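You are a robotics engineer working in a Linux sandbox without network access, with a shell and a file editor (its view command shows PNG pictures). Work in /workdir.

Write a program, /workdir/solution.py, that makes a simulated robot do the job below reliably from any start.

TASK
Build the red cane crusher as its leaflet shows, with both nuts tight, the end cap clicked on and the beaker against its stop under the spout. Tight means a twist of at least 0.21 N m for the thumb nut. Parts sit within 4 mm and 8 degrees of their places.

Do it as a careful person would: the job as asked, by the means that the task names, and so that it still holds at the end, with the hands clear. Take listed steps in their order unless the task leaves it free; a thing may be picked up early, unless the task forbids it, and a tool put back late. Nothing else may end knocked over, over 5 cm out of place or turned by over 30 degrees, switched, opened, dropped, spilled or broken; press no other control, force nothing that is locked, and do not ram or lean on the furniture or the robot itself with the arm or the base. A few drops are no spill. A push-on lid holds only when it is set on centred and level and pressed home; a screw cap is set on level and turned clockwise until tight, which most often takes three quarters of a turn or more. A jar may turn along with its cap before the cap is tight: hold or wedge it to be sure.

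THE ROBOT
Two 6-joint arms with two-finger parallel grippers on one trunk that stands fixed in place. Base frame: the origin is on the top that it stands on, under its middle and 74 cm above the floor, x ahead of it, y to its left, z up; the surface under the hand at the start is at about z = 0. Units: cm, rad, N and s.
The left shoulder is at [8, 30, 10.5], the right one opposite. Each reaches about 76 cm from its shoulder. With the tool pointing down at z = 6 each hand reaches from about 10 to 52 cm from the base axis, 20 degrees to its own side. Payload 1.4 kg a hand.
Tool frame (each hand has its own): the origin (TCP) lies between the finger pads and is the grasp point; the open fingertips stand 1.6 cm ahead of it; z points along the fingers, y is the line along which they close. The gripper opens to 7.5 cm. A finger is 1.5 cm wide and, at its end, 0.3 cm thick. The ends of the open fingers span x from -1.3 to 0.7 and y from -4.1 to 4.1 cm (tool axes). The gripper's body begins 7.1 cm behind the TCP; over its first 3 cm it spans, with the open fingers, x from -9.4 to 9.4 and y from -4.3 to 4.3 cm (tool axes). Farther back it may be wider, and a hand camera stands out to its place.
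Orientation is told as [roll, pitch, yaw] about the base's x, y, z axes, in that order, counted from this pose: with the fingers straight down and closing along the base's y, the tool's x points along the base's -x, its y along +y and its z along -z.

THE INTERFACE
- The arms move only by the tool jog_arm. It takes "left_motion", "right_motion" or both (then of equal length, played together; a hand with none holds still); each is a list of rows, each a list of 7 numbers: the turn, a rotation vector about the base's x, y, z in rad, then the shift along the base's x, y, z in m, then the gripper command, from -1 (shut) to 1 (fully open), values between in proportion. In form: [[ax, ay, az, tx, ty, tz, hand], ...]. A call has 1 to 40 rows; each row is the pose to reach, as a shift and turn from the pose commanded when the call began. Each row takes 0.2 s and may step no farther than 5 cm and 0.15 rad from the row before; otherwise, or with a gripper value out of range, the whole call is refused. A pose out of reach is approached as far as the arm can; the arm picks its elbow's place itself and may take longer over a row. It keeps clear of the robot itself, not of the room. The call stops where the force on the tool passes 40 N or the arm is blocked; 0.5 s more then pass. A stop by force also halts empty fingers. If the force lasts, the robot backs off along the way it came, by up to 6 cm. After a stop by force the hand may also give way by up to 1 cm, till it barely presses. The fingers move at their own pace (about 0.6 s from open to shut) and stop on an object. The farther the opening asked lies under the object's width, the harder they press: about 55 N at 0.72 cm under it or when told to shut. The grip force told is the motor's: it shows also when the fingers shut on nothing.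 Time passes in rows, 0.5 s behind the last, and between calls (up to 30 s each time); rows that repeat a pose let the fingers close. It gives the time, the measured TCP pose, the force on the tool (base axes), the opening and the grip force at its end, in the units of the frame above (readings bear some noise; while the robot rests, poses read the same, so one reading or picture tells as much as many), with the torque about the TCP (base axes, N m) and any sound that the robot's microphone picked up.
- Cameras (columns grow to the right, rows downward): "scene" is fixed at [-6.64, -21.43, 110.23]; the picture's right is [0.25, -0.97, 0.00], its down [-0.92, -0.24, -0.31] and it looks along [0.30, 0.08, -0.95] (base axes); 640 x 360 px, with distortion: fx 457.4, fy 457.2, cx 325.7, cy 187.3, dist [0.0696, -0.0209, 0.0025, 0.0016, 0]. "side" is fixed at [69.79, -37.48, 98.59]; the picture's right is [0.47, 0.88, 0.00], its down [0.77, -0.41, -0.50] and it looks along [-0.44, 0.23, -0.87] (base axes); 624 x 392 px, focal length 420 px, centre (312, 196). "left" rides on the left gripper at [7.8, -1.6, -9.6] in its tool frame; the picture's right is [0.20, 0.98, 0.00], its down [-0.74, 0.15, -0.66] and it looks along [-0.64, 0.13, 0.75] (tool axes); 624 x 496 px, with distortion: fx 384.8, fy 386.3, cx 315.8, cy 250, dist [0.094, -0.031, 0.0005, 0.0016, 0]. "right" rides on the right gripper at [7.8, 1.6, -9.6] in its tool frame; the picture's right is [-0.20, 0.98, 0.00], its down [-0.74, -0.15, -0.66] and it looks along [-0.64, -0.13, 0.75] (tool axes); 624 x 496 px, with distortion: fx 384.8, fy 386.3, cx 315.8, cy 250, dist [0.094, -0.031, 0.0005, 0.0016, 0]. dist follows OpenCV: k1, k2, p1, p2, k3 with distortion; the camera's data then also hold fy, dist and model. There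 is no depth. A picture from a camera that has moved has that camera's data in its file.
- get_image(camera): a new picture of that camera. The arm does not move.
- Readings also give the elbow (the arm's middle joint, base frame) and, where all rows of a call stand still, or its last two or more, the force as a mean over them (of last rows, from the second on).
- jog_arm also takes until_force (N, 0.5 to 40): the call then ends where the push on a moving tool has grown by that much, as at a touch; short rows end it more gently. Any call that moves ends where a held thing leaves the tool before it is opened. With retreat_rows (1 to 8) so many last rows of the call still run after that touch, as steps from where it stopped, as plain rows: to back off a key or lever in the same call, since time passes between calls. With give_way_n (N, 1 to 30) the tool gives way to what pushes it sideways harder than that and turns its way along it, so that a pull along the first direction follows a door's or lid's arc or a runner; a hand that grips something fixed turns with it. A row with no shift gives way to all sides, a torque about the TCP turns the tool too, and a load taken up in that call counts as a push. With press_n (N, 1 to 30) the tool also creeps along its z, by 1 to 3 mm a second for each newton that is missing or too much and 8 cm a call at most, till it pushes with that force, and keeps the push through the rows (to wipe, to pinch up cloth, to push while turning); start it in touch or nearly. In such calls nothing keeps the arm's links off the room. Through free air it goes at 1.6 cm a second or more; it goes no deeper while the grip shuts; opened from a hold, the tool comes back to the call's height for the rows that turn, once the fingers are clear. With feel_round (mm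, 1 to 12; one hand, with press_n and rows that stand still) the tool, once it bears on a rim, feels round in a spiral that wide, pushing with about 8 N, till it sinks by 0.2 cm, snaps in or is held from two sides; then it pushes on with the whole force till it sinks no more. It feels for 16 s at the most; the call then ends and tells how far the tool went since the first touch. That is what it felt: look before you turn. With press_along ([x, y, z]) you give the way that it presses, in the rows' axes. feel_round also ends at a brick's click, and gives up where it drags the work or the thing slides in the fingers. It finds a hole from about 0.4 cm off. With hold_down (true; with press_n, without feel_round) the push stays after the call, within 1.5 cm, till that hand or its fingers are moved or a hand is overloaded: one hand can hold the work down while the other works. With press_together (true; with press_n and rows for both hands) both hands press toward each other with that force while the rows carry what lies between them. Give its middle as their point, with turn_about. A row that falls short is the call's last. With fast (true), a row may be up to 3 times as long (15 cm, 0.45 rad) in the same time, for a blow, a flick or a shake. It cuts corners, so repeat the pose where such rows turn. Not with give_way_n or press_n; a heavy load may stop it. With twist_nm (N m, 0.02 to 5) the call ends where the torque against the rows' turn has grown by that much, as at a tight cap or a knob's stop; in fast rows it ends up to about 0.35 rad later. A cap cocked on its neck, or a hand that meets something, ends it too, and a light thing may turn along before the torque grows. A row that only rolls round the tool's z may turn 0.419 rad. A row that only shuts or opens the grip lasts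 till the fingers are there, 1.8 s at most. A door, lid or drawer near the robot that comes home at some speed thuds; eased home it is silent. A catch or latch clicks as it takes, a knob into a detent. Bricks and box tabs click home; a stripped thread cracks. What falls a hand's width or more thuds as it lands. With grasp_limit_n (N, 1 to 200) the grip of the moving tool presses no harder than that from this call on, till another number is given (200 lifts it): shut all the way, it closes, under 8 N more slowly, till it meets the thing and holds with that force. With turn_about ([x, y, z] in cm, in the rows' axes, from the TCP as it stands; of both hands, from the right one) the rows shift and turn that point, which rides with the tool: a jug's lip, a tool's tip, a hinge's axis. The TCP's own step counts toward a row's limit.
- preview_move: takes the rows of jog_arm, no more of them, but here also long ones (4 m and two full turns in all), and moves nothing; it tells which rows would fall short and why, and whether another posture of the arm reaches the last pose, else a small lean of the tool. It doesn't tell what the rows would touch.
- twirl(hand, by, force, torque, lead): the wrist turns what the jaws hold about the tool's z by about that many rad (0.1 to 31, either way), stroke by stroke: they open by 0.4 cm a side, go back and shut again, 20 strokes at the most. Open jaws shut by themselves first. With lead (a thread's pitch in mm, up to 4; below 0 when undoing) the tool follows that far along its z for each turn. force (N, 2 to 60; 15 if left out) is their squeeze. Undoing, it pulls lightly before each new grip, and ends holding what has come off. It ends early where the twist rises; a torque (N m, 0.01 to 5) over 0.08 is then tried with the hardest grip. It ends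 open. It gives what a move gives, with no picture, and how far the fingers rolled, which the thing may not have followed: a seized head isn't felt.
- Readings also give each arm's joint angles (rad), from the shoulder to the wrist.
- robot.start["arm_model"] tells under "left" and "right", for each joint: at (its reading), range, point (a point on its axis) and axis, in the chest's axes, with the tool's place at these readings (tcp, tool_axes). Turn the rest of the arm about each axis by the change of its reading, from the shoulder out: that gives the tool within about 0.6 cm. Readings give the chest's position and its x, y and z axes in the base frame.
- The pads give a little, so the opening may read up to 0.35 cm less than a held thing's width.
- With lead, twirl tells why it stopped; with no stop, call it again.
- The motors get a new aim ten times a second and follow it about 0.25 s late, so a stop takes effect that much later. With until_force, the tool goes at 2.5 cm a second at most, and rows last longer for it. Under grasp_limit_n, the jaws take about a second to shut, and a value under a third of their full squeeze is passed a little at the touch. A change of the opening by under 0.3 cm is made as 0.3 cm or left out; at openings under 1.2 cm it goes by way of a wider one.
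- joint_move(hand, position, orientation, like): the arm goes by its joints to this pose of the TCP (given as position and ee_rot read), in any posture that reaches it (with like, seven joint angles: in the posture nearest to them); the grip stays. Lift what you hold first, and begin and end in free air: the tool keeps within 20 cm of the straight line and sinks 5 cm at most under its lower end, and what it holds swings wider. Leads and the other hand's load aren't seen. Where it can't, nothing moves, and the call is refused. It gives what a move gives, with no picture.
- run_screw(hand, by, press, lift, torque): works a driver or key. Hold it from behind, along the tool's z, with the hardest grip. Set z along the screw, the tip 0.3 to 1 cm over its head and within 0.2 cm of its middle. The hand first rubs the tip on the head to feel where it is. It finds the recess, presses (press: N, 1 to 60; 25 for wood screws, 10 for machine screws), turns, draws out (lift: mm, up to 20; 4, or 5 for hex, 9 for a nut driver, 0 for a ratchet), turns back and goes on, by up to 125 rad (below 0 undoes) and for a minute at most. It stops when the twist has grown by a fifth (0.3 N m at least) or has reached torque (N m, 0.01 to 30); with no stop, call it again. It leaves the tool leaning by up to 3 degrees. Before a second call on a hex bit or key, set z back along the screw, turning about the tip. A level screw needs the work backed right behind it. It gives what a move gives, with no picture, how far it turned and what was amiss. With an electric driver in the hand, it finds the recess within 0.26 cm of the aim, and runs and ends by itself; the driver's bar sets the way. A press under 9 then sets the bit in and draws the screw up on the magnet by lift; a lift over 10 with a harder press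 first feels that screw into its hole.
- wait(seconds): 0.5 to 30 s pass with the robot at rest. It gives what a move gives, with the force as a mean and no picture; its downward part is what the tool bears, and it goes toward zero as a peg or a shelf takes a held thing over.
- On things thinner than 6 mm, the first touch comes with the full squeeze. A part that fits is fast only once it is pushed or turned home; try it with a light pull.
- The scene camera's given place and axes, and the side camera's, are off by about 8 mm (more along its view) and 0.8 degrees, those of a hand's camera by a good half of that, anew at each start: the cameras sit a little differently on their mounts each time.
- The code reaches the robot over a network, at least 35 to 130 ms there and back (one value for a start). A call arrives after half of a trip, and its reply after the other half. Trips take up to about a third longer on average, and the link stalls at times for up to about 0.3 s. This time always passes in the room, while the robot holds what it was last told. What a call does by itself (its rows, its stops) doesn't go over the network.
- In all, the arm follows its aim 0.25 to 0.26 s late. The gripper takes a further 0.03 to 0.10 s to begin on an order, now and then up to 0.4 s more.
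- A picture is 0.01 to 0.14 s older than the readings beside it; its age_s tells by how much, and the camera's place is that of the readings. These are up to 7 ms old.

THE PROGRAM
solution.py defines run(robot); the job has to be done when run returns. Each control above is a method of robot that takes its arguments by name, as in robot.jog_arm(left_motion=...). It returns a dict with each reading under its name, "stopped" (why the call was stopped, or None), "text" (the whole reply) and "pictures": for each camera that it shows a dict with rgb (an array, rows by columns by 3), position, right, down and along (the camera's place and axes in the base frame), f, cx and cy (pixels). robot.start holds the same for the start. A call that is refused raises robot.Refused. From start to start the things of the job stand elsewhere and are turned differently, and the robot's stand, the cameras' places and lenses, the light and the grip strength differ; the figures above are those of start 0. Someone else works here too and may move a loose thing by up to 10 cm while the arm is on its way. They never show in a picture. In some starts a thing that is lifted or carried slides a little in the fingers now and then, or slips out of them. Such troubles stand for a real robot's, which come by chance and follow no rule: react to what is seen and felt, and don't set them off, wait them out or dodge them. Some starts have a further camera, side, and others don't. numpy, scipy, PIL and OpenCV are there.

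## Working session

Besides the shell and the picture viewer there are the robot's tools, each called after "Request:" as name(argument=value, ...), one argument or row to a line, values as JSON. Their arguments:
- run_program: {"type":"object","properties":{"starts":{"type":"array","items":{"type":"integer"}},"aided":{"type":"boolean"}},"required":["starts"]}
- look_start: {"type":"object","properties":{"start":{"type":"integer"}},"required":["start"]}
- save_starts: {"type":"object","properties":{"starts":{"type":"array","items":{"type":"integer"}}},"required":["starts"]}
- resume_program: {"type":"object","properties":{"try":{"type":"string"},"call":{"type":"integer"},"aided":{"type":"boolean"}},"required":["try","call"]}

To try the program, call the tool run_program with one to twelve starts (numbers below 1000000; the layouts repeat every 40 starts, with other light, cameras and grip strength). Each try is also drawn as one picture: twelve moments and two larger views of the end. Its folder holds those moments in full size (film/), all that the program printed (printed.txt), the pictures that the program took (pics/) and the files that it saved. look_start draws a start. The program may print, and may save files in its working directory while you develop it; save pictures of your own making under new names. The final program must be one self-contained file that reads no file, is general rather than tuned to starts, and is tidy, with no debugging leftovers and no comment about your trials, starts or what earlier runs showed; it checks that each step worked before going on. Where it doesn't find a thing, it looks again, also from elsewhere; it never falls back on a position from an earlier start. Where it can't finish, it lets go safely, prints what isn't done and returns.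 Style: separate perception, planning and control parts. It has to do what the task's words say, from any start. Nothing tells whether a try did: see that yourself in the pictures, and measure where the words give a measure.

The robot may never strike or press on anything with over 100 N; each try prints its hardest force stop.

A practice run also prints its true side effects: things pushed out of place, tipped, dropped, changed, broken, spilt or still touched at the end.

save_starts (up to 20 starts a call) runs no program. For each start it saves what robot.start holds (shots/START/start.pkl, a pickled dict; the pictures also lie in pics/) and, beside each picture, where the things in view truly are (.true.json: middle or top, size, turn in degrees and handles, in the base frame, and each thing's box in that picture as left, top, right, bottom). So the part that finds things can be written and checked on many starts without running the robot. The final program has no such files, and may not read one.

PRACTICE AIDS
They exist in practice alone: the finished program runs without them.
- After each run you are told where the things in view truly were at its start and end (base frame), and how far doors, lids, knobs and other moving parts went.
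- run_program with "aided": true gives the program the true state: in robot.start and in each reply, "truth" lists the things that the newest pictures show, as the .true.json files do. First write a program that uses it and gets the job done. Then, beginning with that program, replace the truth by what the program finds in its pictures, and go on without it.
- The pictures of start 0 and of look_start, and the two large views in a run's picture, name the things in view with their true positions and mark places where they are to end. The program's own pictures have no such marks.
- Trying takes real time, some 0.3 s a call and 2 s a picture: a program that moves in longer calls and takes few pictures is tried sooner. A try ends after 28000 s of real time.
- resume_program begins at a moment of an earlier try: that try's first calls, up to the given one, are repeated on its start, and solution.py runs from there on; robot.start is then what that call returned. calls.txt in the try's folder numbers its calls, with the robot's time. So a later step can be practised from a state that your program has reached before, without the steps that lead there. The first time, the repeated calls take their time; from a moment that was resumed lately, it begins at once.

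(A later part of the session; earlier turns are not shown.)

Request:
run_program(
  starts=[0,1,2,4,5,6,7,9,10,11],
  aided=true,
)

```text
start 0: the program ran to its end; ended at 174 s after 94 calls; force stops 0; side effects: none; picture: runs/023_start0/film.png
truly, at the start (base frame, cm): crusher base middle [24.2, -6.3, 9.3], turned 106.0 degrees; juice beaker middle [32.4, 13.6, 3.6], turned 36.0 degrees; brass bush middle [18.2, 31.8, 2.1], turned -159.0 degrees; brass bush middle [20.4, 13.2, 2.1], turned 0.0 degrees; brass bush middle [28.6, 20.8, 2.1], turned 161.0 degrees; brass bush middle [43.0, 29.2, 2.1], turned 139.0 degrees; brass bush middle [39.3, 41.9, 0.9], turned -7.0 degrees; brass bush middle [28.2, 29.3, 2.1], turned 69.0 degrees; long roll middle [35.3, 26.4, 8.4], turned 79.0 degrees; short roll middle [17.6, 18.6, 6.9], turned 91.0 degrees; short roll middle [47.6, 8.3, 2.1], turned -5.0 degrees; spacer sleeve middle [32.4, -43.8, 5.4], turned -97.0 degrees; spacer sleeve middle [31.7, -49.5, 5.4], turned -97.0 degrees; top plate middle [40.5, -39.5, 2.6], turned -97.0 degrees; gear middle [27.7, -28.4, 2.2], turned -97.0 degrees; gear middle [26.7, -36.8, 2.2], turned -97.0 degrees
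truly, at the end (base frame, cm): crusher base middle [24.2, -6.3, 9.3], turned 106.0 degrees; juice beaker middle [32.4, 13.6, 3.6], turned 36.0 degrees; brass bush middle [18.2, 31.8, 2.1], turned -159.0 degrees; brass bush middle [20.4, 13.2, 2.1], turned 0.0 degrees; brass bush middle [28.6, 20.8, 2.1], turned 161.0 degrees; brass bush middle [43.0, 29.2, 2.1], turned 139.0 degrees; brass bush middle [39.3, 41.9, 0.9], turned -7.0 degrees; brass bush middle [28.2, 29.3, 2.1], turned 69.0 degrees; long roll middle [35.3, 26.4, 8.4], turned 79.0 degrees; short roll middle [17.6, 18.6, 6.9], turned 91.0 degrees; short roll middle [47.6, 8.3, 2.1], turned -5.0 degrees; spacer sleeve middle [32.4, -43.8, 5.4], turned -97.0 degrees; spacer sleeve middle [31.7, -49.5, 5.4], turned -97.0 degrees; top plate middle [40.5, -39.5, 2.6], turned -97.0 degrees; gear middle [27.7, -28.4, 2.2], turned -97.0 degrees; gear middle [26.7, -36.8, 2.2], turned -97.0 degrees
45 pics 474 real 81 cpu 174 sim ['thumb nut']

start 1: the program ran to its end; ended at 276 s after 116 calls; force stops 0; side effects: none; picture: runs/023_start1/film.png
truly, at the start (base frame, cm): crusher base middle [24.8, -6.5, 9.3], turned 25.0 degrees; juice beaker middle [25.8, 16.0, 3.6], turned -90.0 degrees; brass bush middle [31.7, 36.9, 2.1], turned 14.0 degrees; brass bush middle [20.6, 27.5, 2.1], turned -24.0 degrees; brass bush middle [20.2, 14.1, 2.1], turned 16.0 degrees; brass bush middle [42.5, 16.6, 2.1], turned -96.0 degrees; brass bush middle [33.9, 22.4, 2.1], turned -56.0 degrees; brass bush middle [15.3, 18.0, 0.9], turned 40.0 degrees; long roll middle [42.4, 30.9, 8.4], turned -63.0 degrees; short roll middle [41.9, 37.4, 6.9], turned -4.0 degrees; short roll middle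 [36.5, 14.6, 6.9], turned 171.0 degrees; spacer sleeve middle [33.5, -42.7, 5.4], turned -90.0 degrees; spacer sleeve middle [33.5, -48.5, 5.4], turned -90.0 degrees; top plate middle [41.0, -37.5, 2.6], turned -90.0 degrees; gear middle [27.0, -28.0, 2.2], turned -90.0 degrees; gear middle [27.0, -36.5, 2.2], turned -90.0 degrees
truly, at the end (base frame, cm): crusher base middle [24.8, -6.5, 9.3], turned 25.0 degrees; juice beaker middle [25.8, 16.0, 3.6], turned -90.0 degrees; brass bush middle [31.7, 36.9, 2.1], turned 14.0 degrees; brass bush middle [20.6, 27.5, 2.1], turned -24.0 degrees; brass bush middle [20.2, 14.1, 2.1], turned 16.0 degrees; brass bush middle [42.5, 16.6, 2.1], turned -96.0 degrees; brass bush middle [33.9, 22.4, 2.1], turned -56.0 degrees; brass bush middle [15.3, 18.0, 0.9], turned 40.0 degrees; long roll middle [42.4, 30.9, 8.4], turned -63.0 degrees; short roll middle [41.9, 37.4, 6.9], turned -4.0 degrees; short roll middle [36.5, 14.6, 6.9], turned 171.0 degrees; spacer sleeve middle [33.5, -42.7, 5.4], turned -90.0 degrees; spacer sleeve middle [33.5, -48.5, 5.4], turned -90.0 degrees; top plate middle [41.0, -37.5, 2.6], turned -90.0 degrees; gear middle [27.0, -28.0, 2.2], turned -90.0 degrees; gear middle [27.0, -36.5, 2.2], turned -90.0 degrees
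56 pics 531 real 71 cpu 276 sim []

start 2: the program ran to its end; ended at 165 s after 96 calls; force stops 0; side effects: none; picture: runs/023_start2/film.png
truly, at the start (base frame, cm): crusher base middle [33.6, 21.2, 9.3], turned -92.0 degrees; juice beaker middle [32.6, 40.3, 3.6], turned -12.0 degrees; brass bush middle [24.8, 44.3, 2.1], turned 135.0 degrees; brass bush middle [48.8, 65.7, 1.2], turned -120.0 degrees; brass bush middle [29.8, 47.2, 2.1], turned -146.0 degrees; brass bush middle [27.8, 68.6, 0.9], turned -40.0 degrees; brass bush middle [28.0, 60.5, 2.1], turned 88.0 degrees; brass bush middle [17.1, 47.1, 2.1], turned -14.0 degrees; long roll middle [7.4, 44.9, 2.2], turned -87.0 degrees; short roll middle [40.4, 57.9, 6.9], turned 170.0 degrees; short roll middle [39.5, 40.9, 6.9], turned -10.0 degrees; spacer sleeve middle [33.0, -16.3, 5.4], turned -95.0 degrees; spacer sleeve middle [32.4, -22.0, 5.4], turned -95.0 degrees; top plate middle [41.0, -11.8, 2.6], turned -95.0 degrees; gear middle [17.2, -0.7, 2.0], turned 173.0 degrees; gear middle [26.3, -7.3, 2.2], turned -101.0 degrees
truly, at the end (base frame, cm): crusher base middle [33.6, 21.2, 9.3], turned -92.0 degrees; juice beaker middle [32.6, 40.3, 3.6], turned -12.0 degrees; brass bush middle [24.8, 44.3, 2.1], turned 135.0 degrees; brass bush middle [48.8, 65.7, 1.2], turned -120.0 degrees; brass bush middle [29.8, 47.2, 2.1], turned -146.0 degrees; brass bush middle [27.8, 68.6, 0.9], turned -40.0 degrees; brass bush middle [28.0, 60.5, 2.1], turned 88.0 degrees; brass bush middle [17.1, 47.1, 2.1], turned -14.0 degrees; long roll middle [7.4, 44.9, 2.2], turned -87.0 degrees; short roll middle [40.4, 57.9, 6.9], turned 170.0 degrees; short roll middle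 [39.5, 40.9, 6.9], turned -10.0 degrees; spacer sleeve middle [33.0, -16.3, 5.4], turned -95.0 degrees; spacer sleeve middle [32.4, -22.0, 5.4], turned -95.0 degrees; top plate middle [41.0, -11.8, 2.6], turned -95.0 degrees; gear middle [17.2, -0.7, 2.0], turned 173.0 degrees; gear middle [26.3, -7.3, 2.2], turned -101.0 degrees
Trouble('no free way for the left arm')
45 pics 423 real 58 cpu 165 sim ['long roll', 'crank']

start 4: the program did not end by itself; ended at 174 s after 95 calls; force stops 0; side effects: none; picture: runs/023_start4/film.png
truly, at the start (base frame, cm): crusher base middle [34.9, -4.9, 9.3], turned -92.0 degrees; juice beaker middle [26.0, 20.8, 3.6], turned 108.0 degrees; brass bush middle [34.3, 18.4, 2.1], turned -146.0 degrees; brass bush middle [23.6, 35.4, 2.1], turned 155.0 degrees; brass bush middle [34.2, 34.1, 2.1], turned 68.0 degrees; brass bush middle [20.6, 28.9, 2.1], turned -154.0 degrees; brass bush middle [33.7, 25.4, 2.1], turned -55.0 degrees; brass bush middle [17.6, 35.0, 2.1], turned 108.0 degrees; long roll middle [43.8, 31.4, 8.4], turned 7.0 degrees; short roll middle [41.8, 8.9, 2.1], turned 68.0 degrees; short roll middle [18.5, 12.8, 6.9], turned 26.0 degrees; spacer sleeve middle [32.0, -46.7, 5.4], turned -100.0 degrees; spacer sleeve middle [31.0, -52.4, 5.4], turned -100.0 degrees; top plate middle [40.3, -42.9, 2.6], turned -100.0 degrees; gear middle [30.3, -25.8, 1.9], turned 75.0 degrees; gear middle [26.7, -39.4, 2.2], turned -100.0 degrees
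truly, at the end (base frame, cm): crusher base middle [34.9, -4.9, 9.3], turned -92.0 degrees; juice beaker middle [26.0, 20.8, 3.6], turned 108.0 degrees; brass bush middle [34.3, 18.4, 2.1], turned -146.0 degrees; brass bush middle [23.6, 35.4, 2.1], turned 155.0 degrees; brass bush middle [34.2, 34.1, 2.1], turned 68.0 degrees; brass bush middle [20.6, 28.9, 2.1], turned -154.0 degrees; brass bush middle [33.7, 25.4, 2.1], turned -55.0 degrees; brass bush middle [17.6, 35.0, 2.1], turned 108.0 degrees; long roll middle [43.8, 31.4, 8.4], turned 7.0 degrees; short roll middle [41.8, 8.9, 2.1], turned 68.0 degrees; short roll middle [18.5, 12.8, 6.9], turned 26.0 degrees; spacer sleeve middle [32.0, -46.7, 5.4], turned -100.0 degrees; spacer sleeve middle [31.0, -52.4, 5.4], turned -100.0 degrees; top plate middle [40.3, -42.9, 2.6], turned -100.0 degrees; gear middle [30.3, -25.8, 1.9], turned 75.0 degrees; gear middle [26.7, -39.4, 2.2], turned -100.0 degrees

start 5: the program ran to its end; ended at 235 s after 110 calls; force stops 0; side effects: none; picture: runs/023_start5/film.png
truly, at the start (base frame, cm): crusher base middle [26.8, -7.3, 9.3], turned -92.0 degrees; juice beaker middle [29.8, 17.1, 3.6], turned -14.0 degrees; brass bush middle [18.6, 35.5, 2.1], turned 77.0 degrees; brass bush middle [16.7, 13.9, 2.1], turned -11.0 degrees; brass bush middle [18.6, 21.4, 2.1], turned -138.0 degrees; brass bush middle [19.5, 29.8, 2.1], turned -173.0 degrees; brass bush middle [25.2, 24.3, 2.1], turned 45.0 degrees; brass bush middle [23.5, 12.3, 2.1], turned -177.0 degrees; long roll middle [46.4, 12.7, 2.1], turned 72.0 degrees; short roll middle [39.7, 29.4, 6.9], turned 119.0 degrees; short roll middle [31.3, 10.1, 5.7], turned -101.0 degrees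; spacer sleeve middle [31.0, -42.8, 5.4], turned -89.0 degrees; spacer sleeve middle [31.1, -48.6, 5.4], turned -89.0 degrees; top plate middle [38.5, -37.5, 2.6], turned -89.0 degrees; gear middle [24.4, -28.1, 2.2], turned -89.0 degrees; gear middle [24.5, -36.6, 2.2], turned -89.0 degrees
truly, at the end (base frame, cm): crusher base middle [26.8, -7.3, 9.3], turned -92.0 degrees; juice beaker middle [29.8, 17.1, 3.6], turned -14.0 degrees; brass bush middle [18.6, 35.5, 2.1], turned 77.0 degrees; brass bush middle [16.7, 13.9, 2.1], turned -11.0 degrees; brass bush middle [18.6, 21.4, 2.1], turned -138.0 degrees; brass bush middle [19.5, 29.8, 2.1], turned -173.0 degrees; brass bush middle [25.2, 24.3, 2.1], turned 45.0 degrees; brass bush middle [23.5, 12.3, 2.1], turned -177.0 degrees; long roll middle [46.4, 12.7, 2.1], turned 72.0 degrees; short roll middle [39.7, 29.4, 6.9], turned 119.0 degrees; short roll middle [31.3, 10.1, 5.7], turned -101.0 degrees; spacer sleeve middle [31.0, -42.8, 5.4], turned -89.0 degrees; spacer sleeve middle [31.1, -48.6, 5.4], turned -89.0 degrees; top plate middle [38.5, -37.5, 2.6], turned -89.0 degrees; gear middle [24.4, -28.1, 2.2], turned -89.0 degrees; gear middle [24.5, -36.6, 2.2], turned -89.0 degrees
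53 pics 519 real 75 cpu 235 sim []

start 6: the program ran to its end; ended at 176 s after 96 calls; force stops 0; side effects: none; picture: runs/023_start6/film.png
truly, at the start (base frame, cm): crusher base middle [27.7, 21.9, 9.3], turned 159.0 degrees; juice beaker middle [30.2, 40.2, 3.6], turned 98.0 degrees; brass bush middle [35.8, 71.2, 0.9], turned 134.0 degrees; brass bush middle [20.6, 70.0, 0.9], turned -118.0 degrees; brass bush middle [17.7, 46.4, 2.1], turned 156.0 degrees; brass bush middle [17.2, 61.0, 2.1], turned -100.0 degrees; brass bush middle [18.3, 56.0, 2.1], turned -141.0 degrees; brass bush middle [21.0, 40.6, 2.1], turned 42.0 degrees; long roll middle [34.2, 57.4, 8.4], turned 112.0 degrees; short roll middle [28.3, 67.2, 5.7], turned -22.0 degrees; short roll middle [40.8, 61.7, 6.9], turned 137.0 degrees; spacer sleeve middle [32.3, -12.6, 5.4], turned -92.0 degrees; spacer sleeve middle [32.1, -18.4, 5.4], turned -92.0 degrees; top plate middle [40.0, -7.7, 2.6], turned -92.0 degrees; gear middle [26.4, 2.3, 2.2], turned -92.0 degrees; gear middle [25.0, -11.4, 2.2], turned 104.0 degrees
truly, at the end (base frame, cm): crusher base middle [27.7, 21.9, 9.3], turned 159.0 degrees; juice beaker middle [30.2, 40.2, 3.6], turned 98.0 degrees; brass bush middle [35.8, 71.2, 0.9], turned 134.0 degrees; brass bush middle [20.6, 70.0, 0.9], turned -118.0 degrees; brass bush middle [17.7, 46.4, 2.1], turned 156.0 degrees; brass bush middle [17.2, 61.0, 2.1], turned -100.0 degrees; brass bush middle [18.3, 56.0, 2.1], turned -141.0 degrees; brass bush middle [21.0, 40.6, 2.1], turned 42.0 degrees; long roll middle [34.2, 57.4, 8.4], turned 112.0 degrees; short roll middle [28.3, 67.2, 5.7], turned -22.0 degrees; short roll middle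 [40.8, 61.7, 6.9], turned 137.0 degrees; spacer sleeve middle [32.3, -12.6, 5.4], turned -92.0 degrees; spacer sleeve middle [32.1, -18.4, 5.4], turned -92.0 degrees; top plate middle [40.0, -7.7, 2.6], turned -92.0 degrees; gear middle [26.4, 2.3, 2.2], turned -92.0 degrees; gear middle [25.0, -11.4, 2.2], turned 104.0 degrees
45 pics 476 real 85 cpu 176 sim []

start 7: the program ran to its end; ended at 228 s after 103 calls; force stops 0; side effects: none; picture: runs/023_start7/film.png
truly, at the start (base frame, cm): crusher base middle [27.0, -15.6, 9.3], turned 174.0 degrees; juice beaker middle [34.4, 0.1, 3.6], turned 130.0 degrees; brass bush middle [29.9, 24.7, 2.1], turned -65.0 degrees; brass bush middle [15.0, 13.1, 0.9], turned -99.0 degrees; brass bush middle [18.4, 24.6, 2.1], turned 127.0 degrees; brass bush middle [40.4, -1.4, 2.1], turned 179.0 degrees; brass bush middle [34.5, 19.9, 2.1], turned 137.0 degrees; brass bush middle [16.2, 2.8, 2.1], turned 10.0 degrees; long roll middle [36.5, 8.3, 8.4], turned 72.0 degrees; short roll middle [29.2, 10.4, 6.9], turned 17.0 degrees; short roll middle [44.4, 33.7, 2.2], turned 175.0 degrees; spacer sleeve middle [34.4, -51.0, 5.4], turned -92.0 degrees; spacer sleeve middle [34.2, -56.8, 5.4], turned -92.0 degrees; top plate middle [42.0, -46.1, 2.6], turned -92.0 degrees; gear middle [28.5, -33.5, 2.2], turned 179.0 degrees; gear middle [27.9, -48.8, 2.2], turned -174.0 degrees
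truly, at the end (base frame, cm): crusher base middle [27.0, -15.6, 9.3], turned 174.0 degrees; juice beaker middle [34.4, 0.1, 3.6], turned 130.0 degrees; brass bush middle [29.9, 24.7, 2.1], turned -65.0 degrees; brass bush middle [15.0, 13.1, 0.9], turned -99.0 degrees; brass bush middle [18.4, 24.6, 2.1], turned 127.0 degrees; brass bush middle [40.4, -1.4, 2.1], turned 179.0 degrees; brass bush middle [34.5, 19.9, 2.1], turned 137.0 degrees; brass bush middle [16.2, 2.8, 2.1], turned 10.0 degrees; long roll middle [36.5, 8.3, 8.4], turned 72.0 degrees; short roll middle [29.2, 10.4, 6.9], turned 17.0 degrees; short roll middle [44.4, 33.7, 2.2], turned 175.0 degrees; spacer sleeve middle [34.4, -51.0, 5.4], turned -92.0 degrees; spacer sleeve middle [34.2, -56.8, 5.4], turned -92.0 degrees; top plate middle [42.0, -46.1, 2.6], turned -92.0 degrees; gear middle [28.5, -33.5, 2.2], turned 179.0 degrees; gear middle [27.9, -48.8, 2.2], turned -174.0 degrees
48 pics 483 real 64 cpu 228 sim []

start 9: the program ran to its end; ended at 178 s after 98 calls; force stops 0; side effects: none; picture: runs/023_start9/film.png
truly, at the start (base frame, cm): crusher base middle [28.8, 22.6, 9.3], turned 152.0 degrees; juice beaker middle [26.1, 45.2, 3.6], turned -87.0 degrees; brass bush middle [17.7, 67.8, 2.1], turned 28.0 degrees; brass bush middle [36.8, 36.8, 0.9], turned -111.0 degrees; brass bush middle [21.6, 59.3, 2.1], turned 177.0 degrees; brass bush middle [17.3, 60.3, 2.1], turned 141.0 degrees; brass bush middle [25.2, 65.2, 2.1], turned -61.0 degrees; brass bush middle [31.5, 41.8, 2.1], turned 85.0 degrees; long roll middle [30.9, 64.0, 8.4], turned -169.0 degrees; short roll middle [42.3, 67.9, 6.9], turned -131.0 degrees; short roll middle [8.1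, 43.6, 2.1], turned 92.0 degrees; spacer sleeve middle [33.5, -12.7, 5.4], turned -90.0 degrees; spacer sleeve middle [33.5, -18.5, 5.4], turned -90.0 degrees; top plate middle [41.0, -7.5, 2.6], turned -90.0 degrees; gear middle [25.2, 1.0, 2.2], turned -170.0 degrees; gear middle [27.1, -14.9, 2.2], turned -3.0 degrees
truly, at the end (base frame, cm): crusher base middle [28.8, 22.6, 9.3], turned 152.0 degrees; juice beaker middle [26.1, 45.2, 3.6], turned -87.0 degrees; brass bush middle [17.7, 67.8, 2.1], turned 28.0 degrees; brass bush middle [36.8, 36.8, 0.9], turned -111.0 degrees; brass bush middle [21.6, 59.3, 2.1], turned 177.0 degrees; brass bush middle [17.3, 60.3, 2.1], turned 141.0 degrees; brass bush middle [25.2, 65.2, 2.1], turned -61.0 degrees; brass bush middle [31.5, 41.8, 2.1], turned 85.0 degrees; long roll middle [30.9, 64.0, 8.4], turned -169.0 degrees; short roll middle [42.3, 67.9, 6.9], turned -131.0 degrees; short roll middle [8.1, 43.6, 2.1], turned 92.0 degrees; spacer sleeve middle [33.5, -12.7, 5.4], turned -90.0 degrees; spacer sleeve middle [33.5, -18.5, 5.4], turned -90.0 degrees; top plate middle [41.0, -7.5, 2.6], turned -90.0 degrees; gear middle [25.2, 1.0, 2.2], turned -170.0 degrees; gear middle [27.1, -14.9, 2.2], turned -3.0 degrees
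Trouble('no free way for the left arm')
45 pics 472 real 74 cpu 178 sim ['short roll', 'crank']

start 10: the program ran to its end; ended at 282 s after 126 calls; force stops 0; side effects: none; picture: runs/023_start10/film.png
truly, at the start (base frame, cm): crusher base middle [21.8, 10.6, 9.3], turned 166.0 degrees; juice beaker middle [30.2, 31.3, 3.6], turned -67.0 degrees; brass bush middle [25.2, 53.8, 2.1], turned -147.0 degrees; brass bush middle [33.4, 52.5, 2.1], turned -169.0 degrees; brass bush middle [45.6, 62.1, 0.9], turned 64.0 degrees; brass bush middle [19.3, 40.7, 2.1], turned 93.0 degrees; brass bush middle [18.7, 51.7, 2.1], turned -169.0 degrees; brass bush middle [33.7, 45.5, 2.1], turned -98.0 degrees; long roll middle [38.0, 29.3, 7.2], turned -66.0 degrees; short roll middle [21.8, 46.3, 6.9], turned -62.0 degrees; short roll middle [33.7, 39.7, 6.9], turned -159.0 degrees; spacer sleeve middle [30.7, -22.3, 5.4], turned -93.0 degrees; spacer sleeve middle [30.5, -28.1, 5.4], turned -93.0 degrees; top plate middle [38.5, -17.4, 2.6], turned -93.0 degrees; gear middle [24.9, -7.3, 2.2], turned -93.0 degrees; gear middle [24.6, -19.2, 2.2], turned 154.0 degrees
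truly, at the end (base frame, cm): crusher base middle [21.8, 10.6, 9.3], turned 166.0 degrees; juice beaker middle [30.2, 31.3, 3.6], turned -67.0 degrees; brass bush middle [25.2, 53.8, 2.1], turned -147.0 degrees; brass bush middle [33.4, 52.5, 2.1], turned -169.0 degrees; brass bush middle [45.6, 62.1, 0.9], turned 64.0 degrees; brass bush middle [19.3, 40.7, 2.1], turned 93.0 degrees; brass bush middle [18.7, 51.7, 2.1], turned -169.0 degrees; brass bush middle [33.7, 45.5, 2.1], turned -98.0 degrees; long roll middle [38.0, 29.3, 7.2], turned -66.0 degrees; short roll middle [21.8, 46.3, 6.9], turned -62.0 degrees; short roll middle [33.7, 39.7, 6.9], turned -159.0 degrees; spacer sleeve middle [30.7, -22.3, 5.4], turned -93.0 degrees; spacer sleeve middle [30.5, -28.1, 5.4], turned -93.0 degrees; top plate middle [38.5, -17.4, 2.6], turned -93.0 degrees; gear middle [24.9, -7.3, 2.2], turned -93.0 degrees; gear middle [24.6, -19.2, 2.2], turned 154.0 degrees
60 pics 535 real 71 cpu 282 sim []

start 11: the program ran to its end; ended at 261 s after 114 calls; force stops 0; side effects: none; picture: runs/023_start11/film.png
truly, at the start (base frame, cm): crusher base middle [22.1, -6.5, 9.3], turned -94.0 degrees; juice beaker middle [31.7, 14.8, 3.6], turned 2.0 degrees; brass bush middle [43.8, 22.7, 2.1], turned 44.0 degrees; brass bush middle [16.2, 36.9, 0.9], turned -16.0 degrees; brass bush middle [25.2, 26.7, 2.1], turned -162.0 degrees; brass bush middle [29.4, 35.8, 2.1], turned 59.0 degrees; brass bush middle [19.0, 20.5, 2.1], turned 149.0 degrees; brass bush middle [20.5, 15.4, 2.1], turned 151.0 degrees; long roll middle [35.0, 37.1, 7.2], turned 2.0 degrees; short roll middle [30.6, 22.7, 3.3], turned 89.0 degrees; short roll middle [31.8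, 30.0, 6.9], turned -110.0 degrees; spacer sleeve middle [32.1, -41.2, 5.4], turned -85.0 degrees; spacer sleeve middle [32.6, -47.0, 5.4], turned -85.0 degrees; top plate middle [39.1, -35.4, 2.6], turned -85.0 degrees; gear middle [24.3, -27.2, 2.2], turned -85.0 degrees; gear middle [25.0, -35.7, 2.2], turned -85.0 degrees
truly, at the end (base frame, cm): crusher base middle [22.1, -6.5, 9.3], turned -94.0 degrees; juice beaker middle [31.7, 14.8, 3.6], turned 2.0 degrees; brass bush middle [43.8, 22.7, 2.1], turned 44.0 degrees; brass bush middle [16.2, 36.9, 0.9], turned -16.0 degrees; brass bush middle [25.2, 26.7, 2.1], turned -162.0 degrees; brass bush middle [29.4, 35.8, 2.1], turned 59.0 degrees; brass bush middle [19.0, 20.5, 2.1], turned 149.0 degrees; brass bush middle [20.5, 15.4, 2.1], turned 151.0 degrees; long roll middle [35.0, 37.1, 7.2], turned 2.0 degrees; short roll middle [30.6, 22.7, 3.3], turned 89.0 degrees; short roll middle [31.8, 30.0, 6.9], turned -110.0 degrees; spacer sleeve middle [32.1, -41.2, 5.4], turned -85.0 degrees; spacer sleeve middle [32.6, -47.0, 5.4], turned -85.0 degrees; top plate middle [39.1, -35.4, 2.6], turned -85.0 degrees; gear middle [24.3, -27.2, 2.2], turned -85.0 degrees; gear middle [25.0, -35.7, 2.2], turned -85.0 degrees
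54 pics 572 real 98 cpu 260 sim ['bush']
```

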